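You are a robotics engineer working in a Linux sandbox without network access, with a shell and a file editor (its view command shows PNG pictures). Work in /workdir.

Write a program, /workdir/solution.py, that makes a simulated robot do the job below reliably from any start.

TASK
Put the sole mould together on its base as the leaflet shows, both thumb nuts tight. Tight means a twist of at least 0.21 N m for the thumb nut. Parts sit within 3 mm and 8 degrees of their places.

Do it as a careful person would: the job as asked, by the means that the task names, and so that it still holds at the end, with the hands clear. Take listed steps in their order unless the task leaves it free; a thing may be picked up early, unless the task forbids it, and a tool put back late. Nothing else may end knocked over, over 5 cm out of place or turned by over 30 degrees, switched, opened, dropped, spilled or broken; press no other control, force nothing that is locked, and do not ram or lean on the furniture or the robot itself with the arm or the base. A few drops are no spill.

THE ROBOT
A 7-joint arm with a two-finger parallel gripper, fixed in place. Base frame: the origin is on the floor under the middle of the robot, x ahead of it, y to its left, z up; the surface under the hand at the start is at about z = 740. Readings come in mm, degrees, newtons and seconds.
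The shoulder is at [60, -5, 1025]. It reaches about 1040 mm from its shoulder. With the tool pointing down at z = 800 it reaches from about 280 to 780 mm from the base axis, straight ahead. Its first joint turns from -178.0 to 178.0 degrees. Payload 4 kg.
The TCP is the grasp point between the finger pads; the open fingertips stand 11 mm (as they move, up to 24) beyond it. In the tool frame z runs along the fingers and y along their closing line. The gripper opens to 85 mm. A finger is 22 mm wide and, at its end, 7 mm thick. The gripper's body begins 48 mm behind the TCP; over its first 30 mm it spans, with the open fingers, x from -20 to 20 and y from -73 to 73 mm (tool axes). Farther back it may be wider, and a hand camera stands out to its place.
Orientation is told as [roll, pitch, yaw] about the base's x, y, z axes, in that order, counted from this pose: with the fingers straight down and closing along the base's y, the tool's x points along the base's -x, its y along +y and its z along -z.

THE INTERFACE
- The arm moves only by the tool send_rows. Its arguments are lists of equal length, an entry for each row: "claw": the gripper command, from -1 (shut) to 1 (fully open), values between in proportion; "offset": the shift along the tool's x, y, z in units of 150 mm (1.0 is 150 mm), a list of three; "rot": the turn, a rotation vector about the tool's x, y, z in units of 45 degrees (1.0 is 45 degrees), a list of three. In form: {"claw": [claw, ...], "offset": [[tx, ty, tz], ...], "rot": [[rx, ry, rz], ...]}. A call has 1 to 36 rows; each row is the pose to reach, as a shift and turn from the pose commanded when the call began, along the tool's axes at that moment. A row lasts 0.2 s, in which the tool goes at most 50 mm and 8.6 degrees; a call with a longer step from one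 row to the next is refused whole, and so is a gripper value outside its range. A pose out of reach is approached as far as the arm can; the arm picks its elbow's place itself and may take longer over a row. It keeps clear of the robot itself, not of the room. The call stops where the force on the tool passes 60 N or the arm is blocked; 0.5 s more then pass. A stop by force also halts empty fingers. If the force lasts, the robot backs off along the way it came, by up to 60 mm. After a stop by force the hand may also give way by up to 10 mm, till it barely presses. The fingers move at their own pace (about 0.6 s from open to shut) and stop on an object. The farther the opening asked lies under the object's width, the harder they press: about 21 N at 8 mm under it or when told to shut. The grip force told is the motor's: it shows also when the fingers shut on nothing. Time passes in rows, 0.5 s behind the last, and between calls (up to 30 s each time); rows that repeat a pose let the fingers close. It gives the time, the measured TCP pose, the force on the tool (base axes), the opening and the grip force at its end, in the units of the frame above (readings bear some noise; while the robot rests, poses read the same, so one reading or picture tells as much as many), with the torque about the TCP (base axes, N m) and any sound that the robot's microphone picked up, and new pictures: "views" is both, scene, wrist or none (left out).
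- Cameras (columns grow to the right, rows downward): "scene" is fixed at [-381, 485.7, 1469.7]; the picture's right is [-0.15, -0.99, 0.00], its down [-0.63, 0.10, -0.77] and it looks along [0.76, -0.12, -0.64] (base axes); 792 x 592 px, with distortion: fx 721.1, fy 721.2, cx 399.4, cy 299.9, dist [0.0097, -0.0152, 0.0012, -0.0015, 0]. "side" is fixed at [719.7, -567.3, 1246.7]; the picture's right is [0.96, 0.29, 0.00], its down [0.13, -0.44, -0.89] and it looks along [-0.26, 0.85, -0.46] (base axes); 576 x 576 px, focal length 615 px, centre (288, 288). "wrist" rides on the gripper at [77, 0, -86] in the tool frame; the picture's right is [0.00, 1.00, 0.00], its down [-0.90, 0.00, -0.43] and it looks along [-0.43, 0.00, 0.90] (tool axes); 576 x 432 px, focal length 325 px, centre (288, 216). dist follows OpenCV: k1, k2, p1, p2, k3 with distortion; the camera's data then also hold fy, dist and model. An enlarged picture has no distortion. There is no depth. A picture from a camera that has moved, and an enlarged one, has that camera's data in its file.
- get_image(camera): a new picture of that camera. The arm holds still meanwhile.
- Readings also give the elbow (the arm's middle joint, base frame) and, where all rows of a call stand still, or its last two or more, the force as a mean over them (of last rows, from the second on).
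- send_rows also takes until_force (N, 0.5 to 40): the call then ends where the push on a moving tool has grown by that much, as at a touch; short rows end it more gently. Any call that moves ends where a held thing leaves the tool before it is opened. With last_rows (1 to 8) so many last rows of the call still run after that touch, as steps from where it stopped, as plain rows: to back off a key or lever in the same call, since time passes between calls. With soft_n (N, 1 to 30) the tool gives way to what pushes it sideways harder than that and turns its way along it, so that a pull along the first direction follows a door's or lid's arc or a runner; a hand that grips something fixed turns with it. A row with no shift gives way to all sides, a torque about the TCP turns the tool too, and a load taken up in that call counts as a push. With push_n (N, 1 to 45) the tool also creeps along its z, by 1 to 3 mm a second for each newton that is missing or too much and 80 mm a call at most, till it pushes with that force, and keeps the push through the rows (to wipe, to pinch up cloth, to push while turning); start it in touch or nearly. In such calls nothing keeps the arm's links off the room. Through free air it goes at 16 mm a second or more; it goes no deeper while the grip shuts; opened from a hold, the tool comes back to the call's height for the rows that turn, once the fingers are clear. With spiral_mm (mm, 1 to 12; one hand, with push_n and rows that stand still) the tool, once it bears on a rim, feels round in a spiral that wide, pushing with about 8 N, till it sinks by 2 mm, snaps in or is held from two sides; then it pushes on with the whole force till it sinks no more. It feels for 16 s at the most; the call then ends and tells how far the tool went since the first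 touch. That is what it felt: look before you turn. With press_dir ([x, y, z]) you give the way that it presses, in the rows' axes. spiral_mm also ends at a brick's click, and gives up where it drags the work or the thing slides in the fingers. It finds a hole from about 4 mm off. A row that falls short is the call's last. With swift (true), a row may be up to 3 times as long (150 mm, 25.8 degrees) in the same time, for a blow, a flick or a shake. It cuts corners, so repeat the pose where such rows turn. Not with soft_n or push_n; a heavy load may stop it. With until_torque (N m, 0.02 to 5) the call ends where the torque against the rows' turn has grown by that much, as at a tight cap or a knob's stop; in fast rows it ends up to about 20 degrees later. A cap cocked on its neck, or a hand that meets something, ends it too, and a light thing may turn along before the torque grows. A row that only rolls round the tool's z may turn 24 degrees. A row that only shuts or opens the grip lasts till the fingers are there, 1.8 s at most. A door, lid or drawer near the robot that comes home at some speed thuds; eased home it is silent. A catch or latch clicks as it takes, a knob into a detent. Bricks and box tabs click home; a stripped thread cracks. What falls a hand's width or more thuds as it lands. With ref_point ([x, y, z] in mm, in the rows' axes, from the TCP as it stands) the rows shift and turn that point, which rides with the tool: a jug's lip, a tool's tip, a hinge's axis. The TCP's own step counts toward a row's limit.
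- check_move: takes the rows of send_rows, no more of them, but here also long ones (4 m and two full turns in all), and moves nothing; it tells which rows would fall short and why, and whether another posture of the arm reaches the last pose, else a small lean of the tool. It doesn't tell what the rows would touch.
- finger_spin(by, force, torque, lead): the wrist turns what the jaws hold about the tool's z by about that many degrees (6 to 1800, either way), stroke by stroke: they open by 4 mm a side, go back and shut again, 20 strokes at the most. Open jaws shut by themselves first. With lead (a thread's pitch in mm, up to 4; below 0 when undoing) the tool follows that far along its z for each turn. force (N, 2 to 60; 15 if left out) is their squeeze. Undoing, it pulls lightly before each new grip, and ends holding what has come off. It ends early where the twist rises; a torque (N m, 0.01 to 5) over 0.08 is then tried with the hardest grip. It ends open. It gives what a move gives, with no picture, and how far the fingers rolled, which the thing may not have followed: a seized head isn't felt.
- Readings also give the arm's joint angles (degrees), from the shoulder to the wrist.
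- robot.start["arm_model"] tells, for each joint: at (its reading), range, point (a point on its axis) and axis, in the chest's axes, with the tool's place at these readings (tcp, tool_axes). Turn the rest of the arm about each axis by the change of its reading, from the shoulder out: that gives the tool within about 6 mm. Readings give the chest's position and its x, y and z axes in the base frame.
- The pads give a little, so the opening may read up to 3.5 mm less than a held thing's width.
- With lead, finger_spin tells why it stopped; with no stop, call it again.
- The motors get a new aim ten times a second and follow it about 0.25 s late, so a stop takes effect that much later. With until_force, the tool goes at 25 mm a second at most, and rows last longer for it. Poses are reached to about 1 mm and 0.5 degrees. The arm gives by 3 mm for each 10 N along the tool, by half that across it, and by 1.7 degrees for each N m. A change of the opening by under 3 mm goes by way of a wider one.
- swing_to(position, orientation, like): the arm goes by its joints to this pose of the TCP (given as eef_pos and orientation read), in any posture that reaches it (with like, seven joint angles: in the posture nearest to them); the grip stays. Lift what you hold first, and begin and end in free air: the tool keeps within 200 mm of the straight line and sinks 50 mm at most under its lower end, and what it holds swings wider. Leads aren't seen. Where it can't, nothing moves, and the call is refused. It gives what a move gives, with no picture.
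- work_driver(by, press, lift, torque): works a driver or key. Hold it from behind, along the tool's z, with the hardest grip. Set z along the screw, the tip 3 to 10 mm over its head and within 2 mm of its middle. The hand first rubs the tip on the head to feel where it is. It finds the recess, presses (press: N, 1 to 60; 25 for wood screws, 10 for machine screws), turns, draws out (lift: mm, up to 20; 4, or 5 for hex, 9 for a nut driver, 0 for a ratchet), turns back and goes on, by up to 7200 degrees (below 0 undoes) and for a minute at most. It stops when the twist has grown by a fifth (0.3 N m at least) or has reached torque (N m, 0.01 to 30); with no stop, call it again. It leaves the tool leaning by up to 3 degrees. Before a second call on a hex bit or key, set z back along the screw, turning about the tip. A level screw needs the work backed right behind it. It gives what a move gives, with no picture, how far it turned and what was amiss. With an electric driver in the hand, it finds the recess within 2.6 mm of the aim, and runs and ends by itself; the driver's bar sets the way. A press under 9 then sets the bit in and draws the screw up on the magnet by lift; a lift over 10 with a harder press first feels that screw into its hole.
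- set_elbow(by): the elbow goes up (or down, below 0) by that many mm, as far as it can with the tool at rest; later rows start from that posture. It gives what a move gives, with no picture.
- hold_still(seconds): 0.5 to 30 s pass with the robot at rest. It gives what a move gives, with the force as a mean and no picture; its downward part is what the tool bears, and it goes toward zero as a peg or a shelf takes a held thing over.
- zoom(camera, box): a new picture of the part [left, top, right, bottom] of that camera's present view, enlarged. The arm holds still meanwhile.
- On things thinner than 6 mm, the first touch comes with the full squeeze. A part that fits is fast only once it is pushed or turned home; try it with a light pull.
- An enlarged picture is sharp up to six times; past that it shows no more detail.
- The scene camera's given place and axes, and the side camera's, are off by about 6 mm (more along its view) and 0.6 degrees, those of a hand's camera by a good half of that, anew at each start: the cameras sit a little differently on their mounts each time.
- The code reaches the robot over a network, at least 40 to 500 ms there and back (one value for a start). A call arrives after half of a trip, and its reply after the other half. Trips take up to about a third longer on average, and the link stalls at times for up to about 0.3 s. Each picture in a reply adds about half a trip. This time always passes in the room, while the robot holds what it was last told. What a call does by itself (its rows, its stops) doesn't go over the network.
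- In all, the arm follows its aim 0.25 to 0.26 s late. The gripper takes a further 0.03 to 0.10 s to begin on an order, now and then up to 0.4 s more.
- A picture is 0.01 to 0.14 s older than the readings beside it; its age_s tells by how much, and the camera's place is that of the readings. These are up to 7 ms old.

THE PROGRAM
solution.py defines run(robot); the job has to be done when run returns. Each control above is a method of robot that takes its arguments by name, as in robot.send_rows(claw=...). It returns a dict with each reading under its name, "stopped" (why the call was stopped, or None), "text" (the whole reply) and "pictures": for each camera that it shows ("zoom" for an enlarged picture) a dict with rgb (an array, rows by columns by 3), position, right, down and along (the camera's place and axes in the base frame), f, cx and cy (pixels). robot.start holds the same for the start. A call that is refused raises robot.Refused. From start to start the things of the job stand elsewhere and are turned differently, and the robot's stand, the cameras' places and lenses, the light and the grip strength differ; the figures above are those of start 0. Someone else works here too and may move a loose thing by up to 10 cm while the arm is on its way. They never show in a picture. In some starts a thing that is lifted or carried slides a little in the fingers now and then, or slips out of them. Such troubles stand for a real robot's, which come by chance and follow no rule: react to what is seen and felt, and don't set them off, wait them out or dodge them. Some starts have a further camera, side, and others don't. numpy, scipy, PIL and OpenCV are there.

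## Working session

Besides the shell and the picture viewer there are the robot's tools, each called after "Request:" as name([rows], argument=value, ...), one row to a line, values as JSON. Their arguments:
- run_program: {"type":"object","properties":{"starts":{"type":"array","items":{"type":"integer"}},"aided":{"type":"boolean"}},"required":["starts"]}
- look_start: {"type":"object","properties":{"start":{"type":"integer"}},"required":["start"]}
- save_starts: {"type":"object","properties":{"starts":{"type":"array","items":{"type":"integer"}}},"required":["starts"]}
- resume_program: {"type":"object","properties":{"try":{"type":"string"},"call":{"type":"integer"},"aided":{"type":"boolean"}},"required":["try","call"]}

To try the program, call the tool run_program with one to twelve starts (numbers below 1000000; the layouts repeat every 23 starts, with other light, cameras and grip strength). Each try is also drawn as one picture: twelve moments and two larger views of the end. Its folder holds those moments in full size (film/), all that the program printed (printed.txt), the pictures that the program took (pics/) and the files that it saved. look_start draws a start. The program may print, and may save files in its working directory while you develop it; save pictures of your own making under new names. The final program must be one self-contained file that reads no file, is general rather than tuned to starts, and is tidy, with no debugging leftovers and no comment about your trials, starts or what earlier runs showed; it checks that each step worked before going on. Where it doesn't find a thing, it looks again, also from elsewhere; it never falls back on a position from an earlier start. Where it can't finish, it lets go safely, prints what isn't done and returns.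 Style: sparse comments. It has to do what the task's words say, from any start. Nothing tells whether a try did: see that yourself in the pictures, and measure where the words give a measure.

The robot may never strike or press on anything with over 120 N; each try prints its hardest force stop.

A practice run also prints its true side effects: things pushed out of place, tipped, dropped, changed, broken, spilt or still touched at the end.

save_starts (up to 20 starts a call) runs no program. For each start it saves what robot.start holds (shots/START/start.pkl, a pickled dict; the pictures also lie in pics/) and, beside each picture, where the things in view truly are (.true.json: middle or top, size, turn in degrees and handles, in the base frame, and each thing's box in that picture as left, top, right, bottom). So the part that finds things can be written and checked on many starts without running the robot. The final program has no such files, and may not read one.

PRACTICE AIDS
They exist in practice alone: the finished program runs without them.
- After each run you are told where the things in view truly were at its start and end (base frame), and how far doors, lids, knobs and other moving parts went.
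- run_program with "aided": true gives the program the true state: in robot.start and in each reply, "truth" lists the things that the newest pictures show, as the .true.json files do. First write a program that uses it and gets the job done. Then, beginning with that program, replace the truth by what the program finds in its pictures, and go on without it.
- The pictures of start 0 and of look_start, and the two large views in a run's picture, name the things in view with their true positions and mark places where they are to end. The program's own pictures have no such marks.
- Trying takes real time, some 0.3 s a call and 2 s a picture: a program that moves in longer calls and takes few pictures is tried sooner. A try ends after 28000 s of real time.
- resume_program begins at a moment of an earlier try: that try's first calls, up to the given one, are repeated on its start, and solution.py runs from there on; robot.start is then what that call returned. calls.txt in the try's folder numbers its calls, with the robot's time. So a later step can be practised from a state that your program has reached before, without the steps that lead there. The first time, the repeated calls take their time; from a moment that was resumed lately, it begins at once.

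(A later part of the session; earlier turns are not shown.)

View /workdir/tmp/o.png

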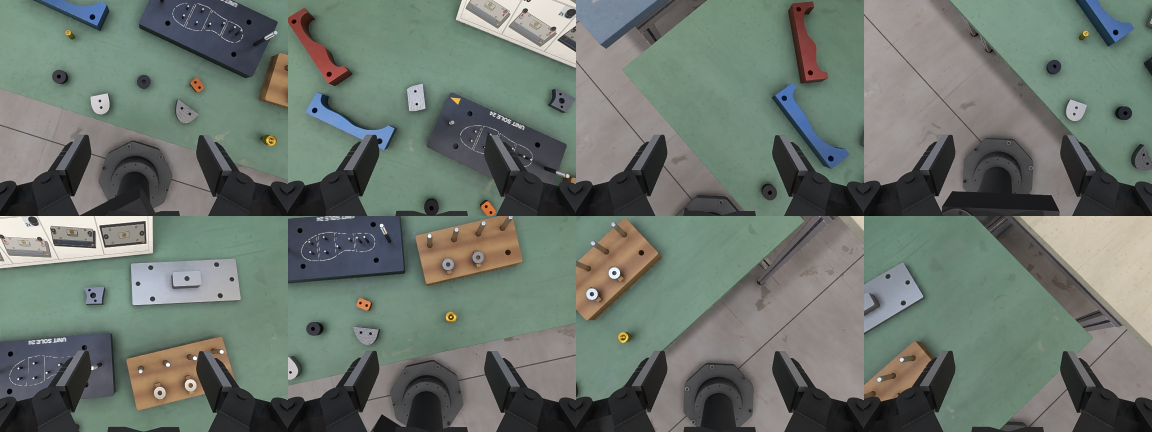

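```bash
cd /workdir/dev; wc -l *.py; cat mk.sh mkclean.sh; cat a_base.py b_arm.py
```

```text
    81 a_base.py
   185 b_arm.py
   169 c_shapes.py
   306 d_vision.py
    72 dbg.py
    24 e1.py
    45 e10.py
    33 e11.py
    13 e12.py
    10 e13.py
    34 e2.py
   292 e2_fallen.py
    31 e3.py
    28 e4.py
    17 e5.py
    17 e6.py
    28 e7.py
    32 e8.py
    12 e9.py
   144 e_plan.py
    11 ed.py
   597 f_job.py
    10 g_run.py
     7 m1.py
    12 m2.py
    30 m3.py
     1 p.py
     7 q1.py
     3 st.py
     1 state.py
    66 x0.py
  2318 total
#!/bin/bash
cd /workdir/dev; cat a_base.py b_arm.py c_shapes.py d_vision.py e_plan.py e2_fallen.py f_job.py g_run.py "$@" > ../solution.py; python3 -c "exec(open('/workdir/solution.py').read())"
#!/bin/bash
cd /workdir/dev
cat a_base.py b_arm.py c_shapes.py d_vision.py e_plan.py e2_fallen.py f_job.py g_run.py | python3 -c "
import sys,re
s=sys.stdin.read()
s=s.replace('\n    def note(self, *args):\n        pass\n','')
s=re.sub(r'(?m)^ *self\.note\(.*\n','',s)
open('/workdir/solution.py','w').write(s)
"
python3 -c "exec(open('/workdir/solution.py').read())"; grep -c note ../solution.py
"""Assembles the sole mould as its leaflet shows. Units: mm, degrees, newtons; poses are 4 x 4 matrices."""
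from copy import copy
from functools import lru_cache
from itertools import chain, islice, product

import cv2
import numpy as np
from scipy.optimize import least_squares
from scipy.spatial import cKDTree
from scipy.spatial.transform import Rotation

UP = np.array([0.0, 0.0, 1.0])
DOWN = np.diag([-1.0, 1.0, -1.0, 1.0])


class Trouble(Exception):
    """A step that has failed and may be tried again."""


class Stuck(Exception):
    """A step that can't be done."""


# ---------------------------------------------------------------- geometry

def shift(x=0.0, y=0.0, z=0.0):
    T = np.eye(4)
    T[:3, 3] = x, y, z
    return T


def turn(x=0.0, y=0.0, z=0.0):
    T = np.eye(4)
    T[:3, :3] = cv2.Rodrigues(np.radians([x, y, z]).astype(float))[0]
    return T


def screw(v):
    return shift(*v[:3]) @ turn(*v[3:6])


def unscrew(T):
    return np.r_[T[:3, 3], Rotation.from_matrix(T[:3, :3]).as_rotvec(degrees=True)]


def inv(T):
    return np.linalg.inv(T)


def apply(T, points):
    return np.asarray(points, float) @ T[:3, :3].T + T[:3, 3]


def raised(T, dz):
    return shift(z=dz) @ T


def flat(x, y, z, yaw):
    return shift(x, y, z) @ turn(z=yaw)


def heading(T):
    return np.degrees(np.arctan2(T[1, 0] - T[0, 1], T[0, 0] + T[1, 1]))


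def slant(T):
    return np.degrees(np.arccos(np.clip(T[2, 2], -1, 1)))


def wrap(angle):
    return (angle + 180) % 360 - 180


def norm(v):
    return np.linalg.norm(v, axis=-1)


def apart(A, B):
    return norm(A[:2, 3] - B[:2, 3])


# ---------------------------------------------------------------- arm

SHOULDER = np.array([60.0, 0.0, 1025.0])
UPPER_ARM, FOREARM, HAND = 420.8, 314.4, 309.5


def azimuth(p):
    return np.degrees(np.arctan2(p[1] - SHOULDER[1], p[0] - SHOULDER[0]))


def radius(p):
    return norm(np.asarray(p)[..., :2] - SHOULDER[:2])


def polar(r, angle, z):
    return np.array([SHOULDER[0] + r * np.cos(np.radians(angle)), SHOULDER[1] + r * np.sin(np.radians(angle)), z])


def tool_pose(p, roll, tilt=0.0):
    """Roll 0 has the camera on the far side; a positive tilt swings the fingers toward the camera's side."""
    return flat(*p, azimuth(p) + 180 + roll) @ DOWN @ turn(y=tilt)


def roll_of(T):
    return wrap(heading(T @ DOWN) - azimuth(T[:3, 3]) - 180)


def tip_reach(width):
    return np.sqrt(57.0 ** 2 - (width / 2 - 5.7) ** 2) - 32.7


def posture(T):
    """The wrist's distance from the shoulder and the joint angles with the elbow on top."""
    w = T[:3, 3] - HAND * T[:3, 2] - SHOULDER
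    span = norm(w)
    elbow = np.arccos(np.clip((span ** 2 - UPPER_ARM ** 2 - FOREARM ** 2) / (2 * UPPER_ARM * FOREARM), -1, 1))
    base = np.arctan2(w[1], w[0])
    lift = np.arctan2(np.hypot(w[0], w[1]), w[2]) - np.arctan2(FOREARM * np.sin(elbow), UPPER_ARM + FOREARM * np.cos(elbow))
    M = (turn(z=np.degrees(base)) @ turn(y=np.degrees(lift + elbow)))[:3, :3].T @ T[:3, :3] * [-1, -1, 1]
    wrist = -np.arctan2(M[1, 2], M[0, 2]), np.arccos(np.clip(M[2, 2], -1, 1)), -np.arctan2(M[2, 1], -M[2, 0])
    return span, np.degrees([base, lift, 0, elbow, *wrist])


def strain(T):
    """0 for an easy pose, 1 at the edge of the arm's range, more beyond it."""
    span, joints = posture(T)
    wrist = T[:3, 3] - HAND * T[:3, 2]
    body = min((40 - wrist[0]) / 40, (345 - abs(wrist[1])) / 40)
    return max(0, body, (span - 690) / 34, (300 - span) / 35, (joints[5] - 100) / 13, (abs(joints[6]) - 110) / 50,
               (abs(roll_of(T)) - 110) / 50, (abs(joints[4]) - 45) / 40, (18 - joints[5]) / 14)


def within_reach(T):
    """The pose, drawn in till the arm can take it."""
    wrist = T[:3, 3] - HAND * T[:3, 2] - SHOULDER
    return shift(*wrist[:2] * min(0, np.sqrt(728 ** 2 - wrist[2] ** 2) / norm(wrist[:2]) - 1)) @ T


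def ease(poses):
    """The poses after the first, with a short last step, which ends more precisely."""
    back = unscrew(inv(poses[-1]) @ poses[-2])
    return [*poses[1:-1], poses[-1] @ screw(back * 0.5 / max(norm(back[:3]), 2)), poses[-1]]


class Arm:
    def __init__(self, robot):
        self.robot = robot
        self.opening, self.load = 85.0, 0.0
        self.bias = np.zeros(3)
        self.read(robot.start)
        self.aim = self.pose.copy()
        self.doubt = np.array([0.1, 0.005])
        last = robot.start['joint angles'][6]
        self.roll = last + wrap(roll_of(self.pose) - last)

    def read(self, reply):
        self.reply = reply
        self.pose = np.eye(4)
        self.pose[:3, :3] = Rotation.from_euler('xyz', reply['orientation'], degrees=True).as_matrix()
        self.pose = shift(*reply['eef_pos'] + self.bias) @ self.pose @ DOWN
        self.width = reply['gripper_width']
        self.force = np.array(reply['contact_force'])
        return reply

    def follow(self, poses, opening=None, **options):
        """Runs through the poses; tells whether the tool was stopped on the way."""
        if opening is not None:
            self.opening = float(np.clip(opening, 0, 85))
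        while poses:
            steps = [unscrew(inv(self.aim) @ T) for T in poses[:36]]
            count = next((i for i, s in enumerate(steps) if i and norm(s[3:]) > 165), len(steps))
            steps = np.array(steps[:count])
            self.read(self.robot.send_rows(claw=[self.opening / 42.5 - 1] * count, offset=(steps[:, :3] / 150).tolist(),
                                           rot=(steps[:, 3:] / 45).tolist(), views='none', **options))
            for T in poses[:count]:
                self.roll += wrap(roll_of(T) - self.roll)
            goal, poses = poses[count - 1], poses[count:]
            way = goal[:3, 3] - self.aim[:3, 3]
            self.aim = goal
            if self.width < self.load - 5:
                self.load = 0.0
                self.resync()
                raise Trouble('the part slipped out of the fingers')
            if 'as far along as the tool got' in (self.reply['stopped'] or '') and norm(way) > 0:
                self.aim = shift(*way * (way @ (self.pose[:3, 3] - goal[:3, 3])) / (way @ way)) @ goal
                self.doubt[0] += 0.1
                return True
            error = unscrew(inv(goal) @ self.pose)
            if self.reply['stopped'] or 'out of reach' in self.reply['text'] or norm(error[:3]) > 12 or norm(error[3:]) > 6:
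                self.resync()
                return True
            if norm(way) > 0 and not options:
                self.doubt += [0.01 + (norm(way) / 600) ** 2, 0.0003]
                self.blend(0.25 + (min(norm(way), 100) / 150) ** 2)
        return False

    def blend(self, variance):
        """Readings scatter round the commanded pose, which is not told: keep a running estimate of it."""
        error, scatter = unscrew(inv(self.aim) @ self.pose), np.array([variance, 0.05])
        self.doubt = np.maximum(self.doubt, norm(error.reshape(2, 3)) ** 2 / 3 - 2.5 * scatter)
        gain = self.doubt / (self.doubt + scatter)
        self.aim = self.aim @ screw(np.repeat(gain, 3) * error)
        self.doubt *= 1 - gain

    def agree_with(self, tool):
        """Takes over the tool's place as the hand's camera tells it."""
        change = tool[:3, 3] - self.pose[:3, 3]
        self.bias += change
        self.pose, self.aim = shift(*change) @ self.pose, shift(*change) @ self.aim

    def resync(self):
        self.aim, self.doubt = self.pose.copy(), np.array([1.0, 0.1])
        self.roll += wrap(roll_of(self.pose) - self.roll)

    def line(self, goal, step=30.0, opening=None, **options):
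        v = unscrew(inv(self.aim) @ goal)
        n = int(max(norm(v[:3]) / step, norm(v[3:]) / 7.5)) + 1
        return self.follow(ease([self.aim] + [self.aim @ screw(v * k / n) for k in range(1, n + 1)]), opening, **options)

    def grip(self, opening):
        self.load = 0.0
        self.follow([self.aim] * 2, opening)

    def route(self, goals, step):
        """Poses along straight legs that keep off the shoulder, the tool rolling the way that its last joint allows."""
        def numbers(T, roll):
            return np.r_[T[:3, 3], roll, unscrew(turn(z=-heading(T @ DOWN)) @ T @ DOWN)[3:]]

        def pose(v, nearest):
            p = polar(max(radius(v[:3]), nearest), azimuth(v), v[2])
            return within_reach(flat(*p, azimuth(p) + v[3] + 180) @ turn(*v[4:]) @ DOWN)

        poses, a = [], numbers(self.aim, self.roll + wrap(roll_of(self.aim) - self.roll))
        for goal in goals:
            b = numbers(goal, roll_of(goal))
            for n in range(1, 200):
                leg = [pose(v, min(radius(a), radius(b), 420)) for v in np.linspace(a, b, n + 1)]
                moves = (unscrew(inv(A) @ B) for A, B in zip(leg, leg[1:]))
                if abs(b[3] - a[3]) < 30 * n and all(norm(m[:3]) < step and norm(m[3:]) < 7.5 for m in moves):
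                    break
            poses, a = poses + leg[1:], b
        return ease([self.aim] + poses)

    def lift_elbow(self):
        joints = posture(self.pose)[1]
        sag = SHOULDER[2] + UPPER_ARM * np.cos(np.radians(joints[1])) - self.reply['elbow'][2]
        if sag > 25:
            self.read(self.robot.set_elbow(by=float(min(sag, 200))))

    def contorted(self):
        joints = self.reply['joint angles']
        return abs(joints[2]) > 70 or abs(joints[4]) > 100 or joints[5] < -25

    def swing(self, T):
        """Goes to the pose by the joints, with the elbow on top and the wrist bent down; tells whether there was a way."""
        angles = Rotation.from_matrix((T @ DOWN)[:3, :3]).as_euler('xyz', degrees=True)
        try:
            self.read(self.robot.swing_to(position=T[:3, 3].tolist(), orientation=angles.tolist(), like=posture(T)[1].tolist()))
        except self.robot.Refused:
            return False
        self.roll = roll_of(self.pose)
        self.resync()
        return True
```

```bash
cd /workdir/dev; cat c_shapes.py
```

```text
# ---------------------------------------------------------------- parts

def disc(r, x=0.0, y=0.0):
    a = (np.arange(48) + 0.5) * np.pi / 24
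    return np.c_[x + r * np.cos(a), y + r * np.sin(a)]


def slab(length, width, r, x=0.0, y=0.0):
    return disc(r, x, y) + np.sign(disc(1)) * [length / 2 - r, width / 2 - r]


def pairs(*numbers):
    return np.reshape(numbers, (-1, 2)).astype(float)


def lifted(xy, z):
    return np.c_[xy, np.full(len(xy), float(z))]


def trace(polygon):
    """Points spread along a closed polygon, and the outward normals there."""
    sides = np.roll(polygon, -1, 0) - polygon
    ends = np.r_[0, np.cumsum(norm(sides))]
    count = int(np.clip(ends[-1], 20, 70 + ends[-1] / 5))
    at = (np.arange(count) + 0.5) * ends[-1] / count
    i = np.searchsorted(ends, at) - 1
    along = sides[i] / norm(sides[i])[:, None]
    sense = np.sign(cv2.contourArea(polygon.astype(np.float32), True))
    return polygon[i] + along * (at - ends[i])[:, None], sense * along[:, ::-1] * [1, -1]


class Prism:
    """An upright piece of a part; holes are (x, y, radius), marks are polygons on its top alone."""

    def __init__(self, outline, low, high, holes=(), marks=(), shows='top sides foot'):
        self.outline, self.low, self.high, self.shows = outline, low, high, shows
        self.holes = [disc(r, x, y) for x, y, r in holes]
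        self.rim = trace(outline)
        self.inner = [trace(p) for p in [*self.holes, *marks]]
        sides = np.roll(outline, -1, 0) - outline
        self.walls = sides[:, ::-1] * [1, -1] / norm(sides)[:, None] * np.sign(cv2.contourArea(outline.astype(np.float32), True))
        self.sharp = (self.walls * np.roll(self.walls, 1, 0)).sum(1) < 0.7
        self.corners = np.vstack([lifted(outline, low), lifted(outline, high)])
        self.levels = np.linspace(low, high, 2 + int((high - low) / 2.5))

    def edges(self, eye):
        """Points, directions and kinds (0 rim, 1 hole or mark, 2 side) of the edges turned to the eye."""
        (xy, out), far, lines = self.rim, norm(eye), []
        wall = ((eye[:2] - xy) * out).sum(1) * max(self.high - self.low, 6 * (eye[2] < 0.7 * far)) > 1.5 * far
        for name, z, rise, inner in (('top', self.high, eye[2] - self.high, self.inner),
                                     ('foot', self.low, self.low - eye[2], self.inner[:len(self.holes)])):
            if name in self.shows:
                lines.append((xy, out, z, 0) if rise > 0 else (xy[wall], out[wall], z, 2))
            lines += [(p, n, z, 1) for p, n in inner if rise > 0.3 * far]
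        rows = [np.column_stack([lifted(p, z), -n[:, 1], n[:, 0], np.tile([0, kind], (len(p), 1))]) for p, n, z, kind in lines]
        if 'sides' in self.shows and norm(eye[:2]) > (0.6 if self.sharp.any() else 0.25) * far:
            facing = ((eye[:2] - self.outline) * self.walls).sum(1) > 0
            uprights = self.outline[(facing != np.roll(facing, 1)) | (facing & self.sharp)]
            rows += [[(x, y, z, 0, 0, 1, 2) for z in np.arange(self.low + 1, self.high - 0.5, 1.5)] for x, y in uprights]
        return np.vstack([np.zeros((0, 7)), *rows])


class Shape:
    """A kind of part, its origin on its underside. Its face is the prism that it is known by.

    Grips are (x, y, closing direction, width, height of the fingertips); turns counts its equal headings,
    0 for a round part; entry is how high over its seat it meets its guides. The fingertips stand out
    under a thin part, which so has a small drop left when they touch down.
    """

    def __init__(self, name, colour, prisms, grips=(), entry=0, turns=1, face=0, spot=None):
        self.name, self.colour, self.grips, self.entry, self.turns, self.spot = name, colour, grips, entry, turns, spot
        self.face = prisms[face]
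        self.prisms = sorted(prisms, key=lambda p: -p.high)
        self.height = self.prisms[0].high
        self.drop = 3.5 if self.height < 6 else 0
        self.reach = max(norm(p.outline).max() for p in prisms)
        grid = np.linspace(-self.reach, self.reach, 25 if self.reach > 50 else 13)
        depth = {(x, y): min([cv2.pointPolygonTest(self.face.outline.astype(np.float32), (x, y), True)] +
                             [-cv2.pointPolygonTest(h.astype(np.float32), (x, y), True) for h in self.face.holes])
                 for x in grid for y in grid}
        self.skin = np.array([p for p, d in depth.items() if d > 1.2])
        self.corners = np.vstack([p.corners for p in prisms])
        self.middle = np.array([*self.skin.mean(0), self.height / 2])
        self.size = norm(self.corners - self.middle).max()
        self.surface = np.vstack([lifted(self.skin, z) for z in (self.face.low, self.face.high)] +
                                 [lifted(p.rim[0][::2], z) for p in prisms for z in np.linspace(p.low, p.high, 2 + int(p.high - p.low) // 6)])


def sole_piece(name, x, y, outline, holes, grips, entry=12, colour='grey', height=12):
    """A flat part that is given in the base's axes, and its place on the base."""
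    prism = Prism(outline - [x, y], 0, height, [(a - x, b - y, r) for a, b, r in holes])
    shape = Shape(name, colour, [prism], [(a - x, b - y, *rest) for a, b, *rest in grips], entry)
    shape.seat = shift(x, y)
    return shape


PIN_HOLES = [(x, y) for x in (-74, 74) for y in (-36, 36)]
STUDS = [(-104, 0), (104, 0)]
DOWELS = [(-61, -2, 18.7), (-47, -2, 18.7), (-27, -7, 8.7), (-3, 6, 8.7), (22, 14, 8.7), (22, -14, 8.7),
          (51, 13, 8.7), (51, -7, 8.7)]
PLATE = 20.0
PRINTS = {'grey': slab(78, 10, 1, 0, -55.5), 'brass': pairs(104, -43, 104, -57, 124, -50)}

BASE = Shape('base', 'navy', [
    Prism(slab(256, 124, 3), 0, PLATE, [(x, y, 5.3) for x, y in PIN_HOLES], [PRINTS['brass']]),
    *[Prism(disc(3.9, x, y), PLATE, PLATE + 52, shows='') for x, y in STUDS],
    *[Prism(disc(2.5, x, y), PLATE, PLATE + h, shows='') for x, y, h in DOWELS]], spot=(110, -50, 'brass'))
HEEL = sole_piece('heel insert', -55, -2, pairs(
    -70.4, 10.7, -72.1, 8.6, -73.7, 5.6, -74.8, 1.8, -75.2, -1.5, -75.1, -3.5, -73.8, -8.6, -72.3, -11.9, -69.9, -14.8,
    -66.9, -17.1, -62.8, -19, -55.6, -20.6, -49.3, -21.1, -34.7, -20.9, -34.7, 15.1, -40.9, 16.5, -48.4, 17.3,
    -51.8, 17.3, -59.2, 16.2, -62.5, 15.4, -67, 13.4),
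    [(-61, -2, 3), (-47, -2, 3)], [(-49, -1.9, 90, 38.4, 2.5), (-55, -2, 0, 40.5, 2.5)], 19)
WAIST = sole_piece('waist insert', -15, -3, pairs(
    3, 20, -3.8, 15.7, -7.3, 13.9, -11.1, 12.6, -15, 11.8, -19, 11.6, -22.5, 11.9, -33.3, 14.3, -33.3, -20.9,
    -26.3, -20.9, -18.8, -21.8, -7.7, -23.7, 3, -26.1),
    [(-27, -7, 3), (-3, 6, 3), (-15, -2, 6.6)], [(-21.5, -4.3, 85, 36, 2.5), (-15.15, -3, 0, 36.3, 2.5)])
BALL = sole_piece('ball insert', 22, 0, pairs(
    39.4, 28.5, 32.8, 28.4, 18.4, 26.6, 13.9, 25.5, 10.3, 24.1, 7.1, 22.5, 4.6, 20.9, 4.6, -26.6, 10.6, -27.9,
    13.8, -28.2, 18.3, -28.2, 33, -26.6, 39.4, -25.2),
    [(22, 14, 3), (22, -14, 3)], [(24, -0.2, 97, 54.7, 2.5), (22, 0, 0, 34.8, 2.5)])
TOE = sole_piece('toe insert', 58, 2, pairs(
    65.7, 22.6, 60.6, 24.8, 55.2, 26.3, 44.1, 28, 41, 28.2, 41, -24.6, 45, -23.1, 51, -20.4, 55.1, -18.3, 58.9, -16,
    62.4, -13.5, 65.9, -10.6, 68.8, -7.6, 71.5, -3.9, 73.7, 1.1, 74.8, 4.7, 75.2, 6.5, 75.2, 9.1, 73.7, 13.9,
    71.8, 17.4, 69.2, 20.3),
    [(51, 13, 3), (51, -7, 3)], [(58.1, 6, 0, 34.2, 2.5), (45.1, 1.3, 81, 52.2, 2.5)])
RED = sole_piece('red side frame', 0, 36, pairs(
    -90, 48, -90, 0.7, -77, 0.7, -75, 6.6, -72.6, 10.6, -68.1, 14.5, -62.1, 17.1, -56.1, 18.2, -48.1, 18.6, -38.1, 17.4,
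    -23.1, 13.7, -19.1, 13.3, -15.1, 13.5, -11.2, 14.4, -8.2, 15.6, 6.8, 24.3, 12.9, 26.9, 17.9, 28.1, 34.9, 30.2,
    39.9, 30.3, 55.9, 27.9, 62.9, 25.6, 67, 23.7, 69.9, 21.7, 73.4, 17.8, 75, 14.8, 76.7, 9.8, 76.7, 5.8, 75.6, 0.7,
    90, 0.7, 90, 48),
    [(-74, 36, 5.8), (74, 36, 5.8)], [(-16, 30.65, 90, 34.7, 14.5)], 36, 'red', 24)
BLUE = sole_piece('blue side frame', 0, -36, pairs(
    90, -48, 90, -0.9, 75, -0.9, 72.9, -5.3, 70.8, -8.3, 67.2, -12.1, 64.4, -14.5, 56.4, -19.8, 44.3, -25.5,
    39.3, -27.2, 33.3, -28.5, 17.2, -30.2, 10.2, -29.6, -3.7, -26.3, -22.8, -23.2, -29.9, -22.9, -51.8, -23.1,
    -55.8, -22.6, -62.8, -21.1, -65.8, -19.8, -70.7, -16.4, -73.3, -13.5, -75.4, -9.5, -76.7, -4.5, -77, -0.9,
    -90, -0.9, -90, -48),
    [(-74, -36, 5.8), (74, -36, 5.8)], [(17, -38.5, 90, 19.2, 14)], 36, 'blue', 24)
CORE = Shape('heel core', 'orange', [Prism(slab(27.6, 19.6, 5), 0, 9, [(-7, 0, 3.1), (7, 0, 3.1)])],
             [(0, 0, 90, 19.6, 2), (0, 0, 0, 27.6, 2)], 7, turns=2)
LID = Shape('lid', 'grey', [
    Prism(slab(236, 96, 4), 0, 8, [(x, y, 5.7) for x, y in PIN_HOLES] + [(x, y, 5.2) for x, y in STUDS]),
    Prism(slab(60, 32, 4), 8, 24, [(0, 0, 5.57)])], [(0, 0, 90, 32, 10.5), (0, 0, 0, 60, 10.5)], 28, turns=2)
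PLUG = Shape('size plug', 'brass', [Prism(disc(5.6), 20, 20.8, shows='top'), Prism(disc(5.85), 0.6, 20, shows='sides foot')],
             [(0, 0, 0, 11.8, 13.5)], 12, turns=0)
PIN = Shape('guide pin', 'grey', [Prism(disc(3.6), 48, 51, shows='top'), Prism(disc(5), 2, 48, shows='sides foot')],
            [(0, 0, 0, 10, 33)], 15, turns=0)
BUSH = Shape('sprue bush', 'brass', [Prism(disc(10.8), 14.8, 25.6, marks=[disc(5.7)]), Prism(disc(4.8), 0.3, 14, shows='sides foot')],
             [(0, 0, 0, 22, 16)], 14, turns=0)
WASHER = Shape('washer', 'grey', [Prism(disc(11), 0, 4, [(0, 0, 4.4)], shows='top foot')],
               [(0, 0, 0, 22, -1.5), (0, 0, 0, 22, 0.7)], 20, turns=0)
NUT = Shape('thumb nut', 'black', [Prism(disc(14.05), 6, 16, [(0, 0, 4.3)]), Prism(disc(10), 0, 6, [(0, 0, 4.3)], shows='foot')],
            [(0, 0, 0, 28, 4)], 10, turns=0)
RACK = Shape('rack', 'wood', [Prism(slab(200, 100, 4), 0, 20, [(75, -25, 6)]),
                              *[Prism(slab(12, 33, 1, x, -25), 20, 27.2, shows='') for x in (-49, 11)]])
REVERSIBLE = (CORE, WASHER)
RACKED = {PIN: [(x, 25, 4) for x in (-75, -25, 25, 75)], WASHER: [(x, -25, 27.3) for x in (-49, 11)]}

# In the leaflet's order: the part, the part that takes it, and its seat there.
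STEPS = [(WAIST, BASE, raised(WAIST.seat, PLATE)), (HEEL, BASE, raised(HEEL.seat, PLATE)),
         (TOE, BASE, raised(TOE.seat, PLATE)), (BALL, BASE, raised(BALL.seat, PLATE)),
         (CORE, BASE, shift(-54, -2, PLATE + 12)), (PLUG, WAIST, shift(0, 1, 0)),
         *[(PIN, BASE, shift(x, y, 4.9)) for x, y in PIN_HOLES],
         (BLUE, BASE, raised(BLUE.seat, PLATE)), (RED, BASE, raised(RED.seat, PLATE)),
         (LID, BASE, shift(z=PLATE + 24)), (BUSH, LID, shift(z=10)),
         *[(WASHER, BASE, shift(x, y, PLATE + 32)) for x, y in STUDS],
         *[(NUT, BASE, shift(x, y, PLATE + 36)) for x, y in STUDS]]
```

```bash
cd /workdir/dev; head -c 29000 d_vision.py
```

```text
# ---------------------------------------------------------------- vision

CAMERA = shift(76.7, 0, -86.5) @ turn(y=-25.5) @ turn(z=90)
# log(red / green), log(blue / green), tolerance, least and most brightness against the table
COLOURS = {'table': (-0.19, -0.13, 0.11, 0.2, 3), 'grey': (0.01, 0.04, 0.16, 0.55, 9), 'navy': (-0.06, 0.17, 0.16, 0, 0.9),
           'black': (0, 0.1, 0.2, 0, 0.7), 'blue': (-0.33, 0.33, 0.22, 0, 9), 'red': (0.7, -0.06, 0.3, 0, 9),
           'orange': (0.55, -0.55, 0.27, 0, 9), 'brass': (0.15, -0.8, 0.42, 0, 9), 'wood': (0.27, -0.3, 0.18, 0, 9)}
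LEVEL = np.array([30, 30, 0.001, 0.001, 0.001, 20])
FREE = np.array([10, 10, 10, 20, 20, 20])
NUDGES = [screw(step) for step in 0.01 * np.eye(6)]


def block(*spans):
    """Corners of a block from (half x, least y, most y, z) cross-sections."""
    return np.array([(x, y, z) for half, a, b, z in spans for x in (-half, half) for y in (a, b)], float)


def finger_blocks(width):
    y, tip = width / 2, tip_reach(width)
    blocks = [block((11, y, y + 7.5, tip), (11, y, y + 13, tip - 38)),
              block((14, y + 3, y + 19, tip - 34), (20, 8 + y / 3, 52 + y / 2, -62))]
    return blocks + [b * [1, -1, 1] for b in blocks]


def sample(image, uv, border=0):
    count = uv.size // 2
    places = np.resize(np.clip(uv - 0.5, -9, 9999).astype(np.float32), (count // 256 + 1, 256, 2))
    values = cv2.remap(image, places, None, cv2.INTER_LINEAR, borderValue=border)
    return values.reshape(-1, *image.shape[2:])[:count].reshape(uv.shape[:-1] + image.shape[2:])


class View:
    """A picture of the hand's camera. The mount is the camera's true place against its told one."""
    tolerance = 0.65

    def __init__(self, picture, width, mount, light=None):
        self.told = np.eye(4)
        self.told[:3] = np.c_[picture['right'], picture['down'], picture['along'], picture['position']]
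        self.f, self.centre, self.width = picture['f'], np.array([picture['cx'], picture['cy']]), width
        rgb = picture['rgb'].astype(np.float32) + 4
        self.size = np.array(rgb.shape[1::-1])
        self.glow = cv2.GaussianBlur((rgb / 128) ** 2.2, (0, 0), 0.8)
        soft = np.log(cv2.GaussianBlur(rgb, (0, 0), 1.2))
        self.chroma = np.dstack([soft[..., 0] - soft[..., 1], soft[..., 2] - soft[..., 1], soft[..., 1]])
        green = (self.chroma[..., :2].max(2) < -0.03) & (self.chroma[..., :2].sum(2) < -0.2)
        self.light = np.array([-0.19, -0.13, 4.9]) if light is None else light.copy()
        if green.mean() > 0.15:
            self.light = np.median(self.chroma[green], axis=0)
        self.masks = {}
        self.remount(mount)

    def remount(self, mount):
        self.pose = self.told @ mount
        self.eye = self.pose[:3, 3]
        self.tool = self.told @ inv(CAMERA)
        self.hand = np.zeros(self.size[::-1], np.uint8)
        for corners in finger_blocks(self.width):
            cv2.fillConvexPoly(self.hand, cv2.convexHull(self.project(apply(self.tool, corners)).astype(np.int32)), 1)

    def moved(self, tool):
        """The view's geometry as it would be with the tool at another pose."""
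        other = copy(self)
        other.told = tool @ CAMERA
        other.remount(inv(self.told) @ self.pose)
        return other

    def project(self, points):
        local = (points - self.eye) @ self.pose[:3, :3]
        return self.centre + self.f * local[..., :2] / np.maximum(local[..., 2:], 10)

    def ground(self, uv, z):
        rays = np.c_[(uv - self.centre) / self.f, np.ones(len(uv))] @ self.pose[:3, :3].T
        return self.eye + rays * (z - self.eye[2]) / np.minimum(rays[:, 2:], -0.2)

    def colour(self, name):
        if name not in self.masks:
            a, b, tolerance, least, most = COLOURS[name]
            c = self.chroma - (self.light - [*COLOURS['table'][:2], 0]).astype(np.float32)
            near, bright = np.hypot(c[..., 0] - a, np.maximum(c[..., 1], -0.9) - b) < tolerance, np.exp(c[..., 2])
            self.masks[name] = near & (bright > least) & (bright < most)
        return (self.masks[name] & (self.hand == 0)).astype(np.float32)

    def cover(self, mask, prism, T):
        for z in prism.levels:
            cv2.fillPoly(mask, [self.project(apply(T, lifted(prism.outline, z))).astype(np.int32)], 1)

    def skyline(self, things):
        """For each pixel, the height at which the fingers or one of these things block the view."""
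        heights = np.zeros(self.size[::-1], np.float32)
        layers = [apply(t.pose, lifted(p.outline, z)) for t in things for p in t.shape.prisms for z in p.levels]
        for layer in sorted(layers, key=lambda layer: layer[:, 2].mean()):
            cv2.fillPoly(heights, [self.project(layer).astype(np.int32)], layer[:, 2].mean())
        return np.maximum(heights, self.hand * np.float32(9999))

    def hidden(self, bodies=(), above=0):
        """The pixels taken up by the fingers and by the pieces of these things that rise above a height."""
        mask = self.hand.copy()
        for body in bodies:
            for prism in body.shape.prisms:
                if apply(body.pose, prism.corners)[:, 2].max() > above:
                    self.cover(mask, prism, body.pose)
        return cv2.dilate(mask, np.ones((5, 5), np.uint8))

    def edges(self, shape, T, hidden, floor=0):
        """The shape's edges that are in sight above the floor, and the share of its rims and holes they make up."""
        mask, eye, rows, total = hidden.copy(), apply(inv(T), self.eye), [], 0
        kinds = 2 if slant(T) < 45 else 3
        for prism in sorted(shape.prisms, key=lambda p: abs(np.clip(eye[2], p.low, p.high) - eye[2])):
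            edges = prism.edges(eye)
            points = apply(T, edges[:, :3])
            uv = self.project(points)
            inside = (uv > 3).all(1) & (uv < self.size - 3).all(1)
            rows.append(edges[inside & (sample(mask, uv, 1) == 0) & (points[:, 2] > floor)])
            total += (edges[:, 6] < kinds).sum()
            self.cover(mask, prism, T)
        rows = np.vstack(rows)
        return rows, (rows[:, 6] < kinds).sum() / max(total, 1)

    def nearest_edges(self, points, directions, span):
        """For each point, the picture's edge across its direction: place, normal and whether there is one."""
        uv = self.project(points)
        along = self.project(points + 0.01 * directions) - uv
        along /= norm(along)[:, None] + 1e-12
        normals = along[:, ::-1] * [-1, 1]
        steps = np.arange(-span - 1, span + 1.01, 0.5)
        line = uv[:, None] + normals[:, None] * steps[:, None]
        strips = [sample(self.glow, np.clip(line + k * along[:, None], 0.5, self.size - 0.5)) for k in (-1, 0, 1)]
        profile = sum(strips) / 3
        slope = norm(profile[:, 2:] - profile[:, :-2]) / 1.73
        askew = norm(strips[2] - strips[0])[:, 2:-2] / 3.46
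        before, here, after = slope[:, :-2], slope[:, 1:-1], slope[:, 2:]
        contrast = 41 * here / profile[:, 2:-2].mean(2) ** 0.77
        peak = (here >= before) & (here > after) & (contrast > 2) & (askew < 0.6 * here)
        merit = peak * np.sqrt(np.minimum(contrast, 25)) * np.exp(-0.5 * (steps[2:-2] / span) ** 2)
        i = np.arange(len(uv)), merit.argmax(1)
        offset = steps[2:-2][i[1]] + 0.25 * (before - after)[i] / np.minimum((before + after - 2 * here)[i], -1e-9)
        found = peak[i]
        return uv + normals * np.where(found, offset, 0)[:, None], normals, found


class Match:
    """A shape's edges in a view, each with the picture's nearest edge within some pixels."""

    def __init__(self, view, hidden, shape, T, floor, span, stage):
        self.view, self.scale = view, view.f / norm(T[:3, 3] - view.eye)
        self.pixels = np.geomspace(max(span * self.scale, 2.5), max(1.35 + view.tolerance, 0.6 * self.scale), 4)[stage]
        edges, self.seen = view.edges(shape, T, hidden, floor)
        self.points, self.kinds = edges[:, :3], edges[:, 6]
        if len(edges):
            self.marks, self.normals, self.found = view.nearest_edges(
                apply(T, self.points), edges[:, 3:6] @ T[:3, :3].T, self.pixels)

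    def miss(self, T):
        return ((self.view.project(apply(T, self.points)) - self.marks) * self.normals).sum(1)

    def good(self, T):
        return self.found & (abs(self.miss(T)) < self.view.tolerance + 0.25 * self.scale)


class Fit:
    """A shape's pose drawn onto the edges in a view and in more (view, hidden) pairs.

    Slack is how far it may stray, in its own axes.
    """

    def __init__(self, view, shape, guess, slack=LEVEL, hidden=None, span=3.0, floor=0, more=()):
        sights = [(view, view.hidden() if hidden is None else hidden), *more]
        stiffness = np.diag(1 / np.square(np.array(slack, float) * [1, 1, 1, 1, 1, 1 if shape.turns else 1e-4]))
        self.shape, self.view, self.pose, self.quality, self.support = shape, view, guess, 0.0, 0.0
        for stage in range(4):
            matches = [Match(*sight, shape, self.pose, floor, span, stage) for sight in sights]
            self.seen, self.matches = np.mean([m.seen for m in matches]), [m for m in matches if len(m.points) >= 10]
            if not self.matches:
                return
            found, pixels = self.join(lambda m: m.found), self.join(lambda m: m.pixels + 0 * m.kinds)
            for _ in range(4):
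                miss = self.miss(self.pose)
                slopes = np.array([self.miss(self.pose @ nudge) - miss for nudge in NUDGES]) / 0.01
                weighted = slopes * found / (1 + (4 * miss / pixels) ** 2)
                strayed = unscrew(inv(guess) @ self.pose)
                self.pose = self.pose @ screw(-np.linalg.solve(weighted @ slopes.T + stiffness,
                                                               weighted @ miss + stiffness @ strayed))
        good, kinds = self.join(lambda m: m.good(self.pose)), self.join(lambda m: m.kinds)
        shares = [good[kinds == kind].mean() for kind in (0, 1) if (kinds == kind).sum() > 8]
        self.support = good.mean()
        self.quality = float(np.mean(shares) + min(shares)) / 2 if shares else 0.0

    def join(self, values):
        return np.concatenate([values(match) for match in self.matches])

    def miss(self, T):
        return self.join(lambda m: m.miss(T))

    def tint(self, colour, xy, z):
        uv = self.view.project(apply(self.pose, lifted(xy, z)))
        seen = sample(self.view.hand, uv, 1) == 0
        return sample(self.view.colour(colour), uv)[seen].mean() if seen.any() else 0.5

    def looks_right(self):
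        shape = self.shape
        spot = not shape.spot or self.tint(shape.spot[2], disc(1.5, *shape.spot[:2]), shape.face.high) > 0.6
        return spot and self.tint(shape.colour, shape.skin, shape.face.high) > 0.5


def plan_view(view, low, high, cell, z):
    """A grid on the height z, and where its points are in the picture."""
    grid = np.dstack(np.meshgrid(*(np.arange(a, b + cell, cell) for a, b in zip(low, high)), [z]))
    return grid[..., :2], view.project(grid)


def likely_places(view, shape, z, cell, near, within):
    """Groups of places that have the shape's colour and, in a wide search, the table or the rack round them."""
    top = z + shape.face.high
    corners = view.ground(view.size * pairs(0, 0, 1, 0, 0, 1, 1, 1), top)[:, :2]
    low, high = np.maximum(corners.min(0), view.eye[:2] - 450), np.minimum(corners.max(0), view.eye[:2] + 450)
    xy, uv = plan_view(view, low, high, 2 * cell, top)
    window = (2 * int(min(shape.reach * 0.3, 15) / cell) + 1,) * 2
    likely = cv2.blur(sample(view.colour(shape.colour), uv), window) > (0.6 if len(shape.skin) > 150 else 0.3)
    if near is not None:
        likely &= norm(xy - near[:2]) < within
    if within > 30 and likely.any():
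        ring = view.project(lifted(disc(shape.reach + 12)[::3], 0) + lifted(xy[likely], top)[:, None])
        clear = view.colour('table') + view.colour('wood') + view.colour('navy') * (shape is PIN) + view.hand * np.float32(0.4)
        likely[likely] = sample(clear, ring, 0.4).mean(1) > 0.45
    count, groups = cv2.connectedComponents(cv2.dilate(likely.astype(np.uint8), np.ones((3, 3))))
    return [xy[groups == k] for k in range(1, count)]


def edge_maps(tone, seen, width):
    """For twelve directions of the normal, how well an edge runs by each pixel."""
    gx, gy = (cv2.Sobel(tone, cv2.CV_32F, k, 1 - k) / 8 for k in (1, 0))
    xx, xy, yy = (gx * gx).sum(2), (gx * gy).sum(2), (gy * gy).sum(2)
    angle, strength, square = np.arctan2(2 * xy, xx - yy) / 2, np.sqrt(xx + yy), np.ones((3, 3))
    strength = (strength > 0.75 * cv2.dilate(strength, square)) * np.clip((strength - 2) / 6, 0, 1) * cv2.erode(seen, square)
    maps = [cv2.dilate(strength * cv2.pow(np.cos(angle - k * np.pi / 12), 12), np.ones((width, width))) for k in range(12)]
    return np.array([np.maximum(cv2.GaussianBlur(m, (width, width), 0), 0.4 * (1 - seen)) for m in maps])


def level_matches(view, shape, z, cell, places):
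    """The level poses at these places that agree best with the picture's edges and colours."""
    top, margin = z + shape.face.high, cell * (int(shape.reach / cell) + 4)
    low = places.min(0) - margin
    xy, uv = plan_view(view, low, places.max(0) + margin, cell, top)
    stride = np.array([1, xy.shape[1]])
    at = np.round((places - low) / cell).astype(int) @ stride
    seen = 1 - sample(view.hidden().astype(np.float32), uv, 1)
    skin = np.maximum(sample(view.colour(shape.colour), uv), 0.5 * (1 - seen)).ravel()
    blur = max(0.3, 0.4 * cell * view.f / (view.eye[2] - top))
    tone = 170 * sample(cv2.GaussianBlur(view.glow, (0, 0), blur), uv) ** 0.25
    answers = edge_maps(tone, seen, 3).reshape(12, -1)

    def cells(xy, yaw):
        return np.round(xy @ turn(z=yaw)[:2, :2].T / cell).astype(int) @ stride

    def response(lines, yaw, spots):
        xy, normals = (np.vstack(part) for part in zip(*lines))
        xy, normals = xy[::1 + len(xy) // 40], normals[::1 + len(xy) // 40]
        bins = np.round(np.arctan2(normals[:, 1], normals[:, 0]) * 12 / np.pi + yaw / 15).astype(int) % 12
        return answers[bins, spots[:, None] + cells(xy, yaw)].mean(1)

    scored = []
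    for yaw in np.arange(0, 360 / shape.turns, min(12, 130 * cell / shape.reach)) if shape.turns else [0.0]:
        tint = skin[at[:, None] + cells(shape.skin[::1 + len(shape.skin) // 20], yaw)].mean(1)
        keep = np.flatnonzero(tint > 0.6)
        if not len(keep):
            continue
        score = response([shape.face.rim], yaw, at[keep])
        if shape.face.inner:
            score = 0.6 * score + 0.4 * response(shape.face.inner, yaw, at[keep])
        score *= 0.6 + 0.4 * tint[keep]
        scored += [(score[i], *places[keep[i]], yaw) for i in np.argsort(-score)[:20] if score[i] > 0.4]
    best = []
    for score, x, y, yaw in sorted(scored, reverse=True):
        if len(best) < 4 and all(np.hypot(x - a, y - b) > 5 * cell or abs(wrap((yaw - c) * shape.turns)) > 30
                                 for _, a, b, c in best):
            best.append((score, x, y, yaw))
    return [flat(x, y, z, yaw) for score, x, y, yaw in best if score > 0.75 * best[0][0]]


def find(view, shape, z, slack=LEVEL, near=None, within=np.inf, hidden=None, floor=0):
    """The fits of the shape standing on the height z, the surest first."""
    cell, hidden = 2.0 if shape.reach > 50 else 1.0, view.hidden() if hidden is None else hidden
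    guesses = [T for places in likely_places(view, shape, z, cell, near, within)
               for T in level_matches(view, shape, z, cell, places)]
    if slack[2] > 1:
        guesses = [max((Fit(view, shape, raised(T, dz), slack, hidden, 6) for dz in (-8, 0, 8)), key=lambda f: f.quality).pose for T in guesses]
    fits = [Fit(view, shape, T, slack, hidden, floor=floor) for T in guesses]
    return sorted((f for f in fits if f.quality > 0.55 and f.seen > 0.5 and f.looks_right()), key=lambda f: -f.quality)


def calibrate(fits):
    """The camera's mount and the base's pose that agree best with free fits of the base, and how much these disagree."""
    last, plate = fits[-1].pose, shift(z=PLATE)
    scatter, leeway = [0.4, 0.4, 0.6, 0.2, 0.2, 0.1], [4, 4, 5, 0.35, 0.35, 0.35]

    def base(v):
        return flat(*last[:3, 3] + v[6:9], heading(last) + v[9])

    def misses(v):
        seen = [fit.view.told @ screw(v) @ inv(fit.view.pose) @ fit.pose for fit in fits]
        return np.concatenate([*[unscrew(inv(base(v) @ plate) @ T @ plate) / scatter for T in seen], v[:6] / leeway])

    v = least_squares(misses, least_squares(misses, np.zeros(10), loss='soft_l1').x, loss='cauchy', f_scale=2).x
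    return screw(v), base(v), np.median(abs(misses(v)))
```

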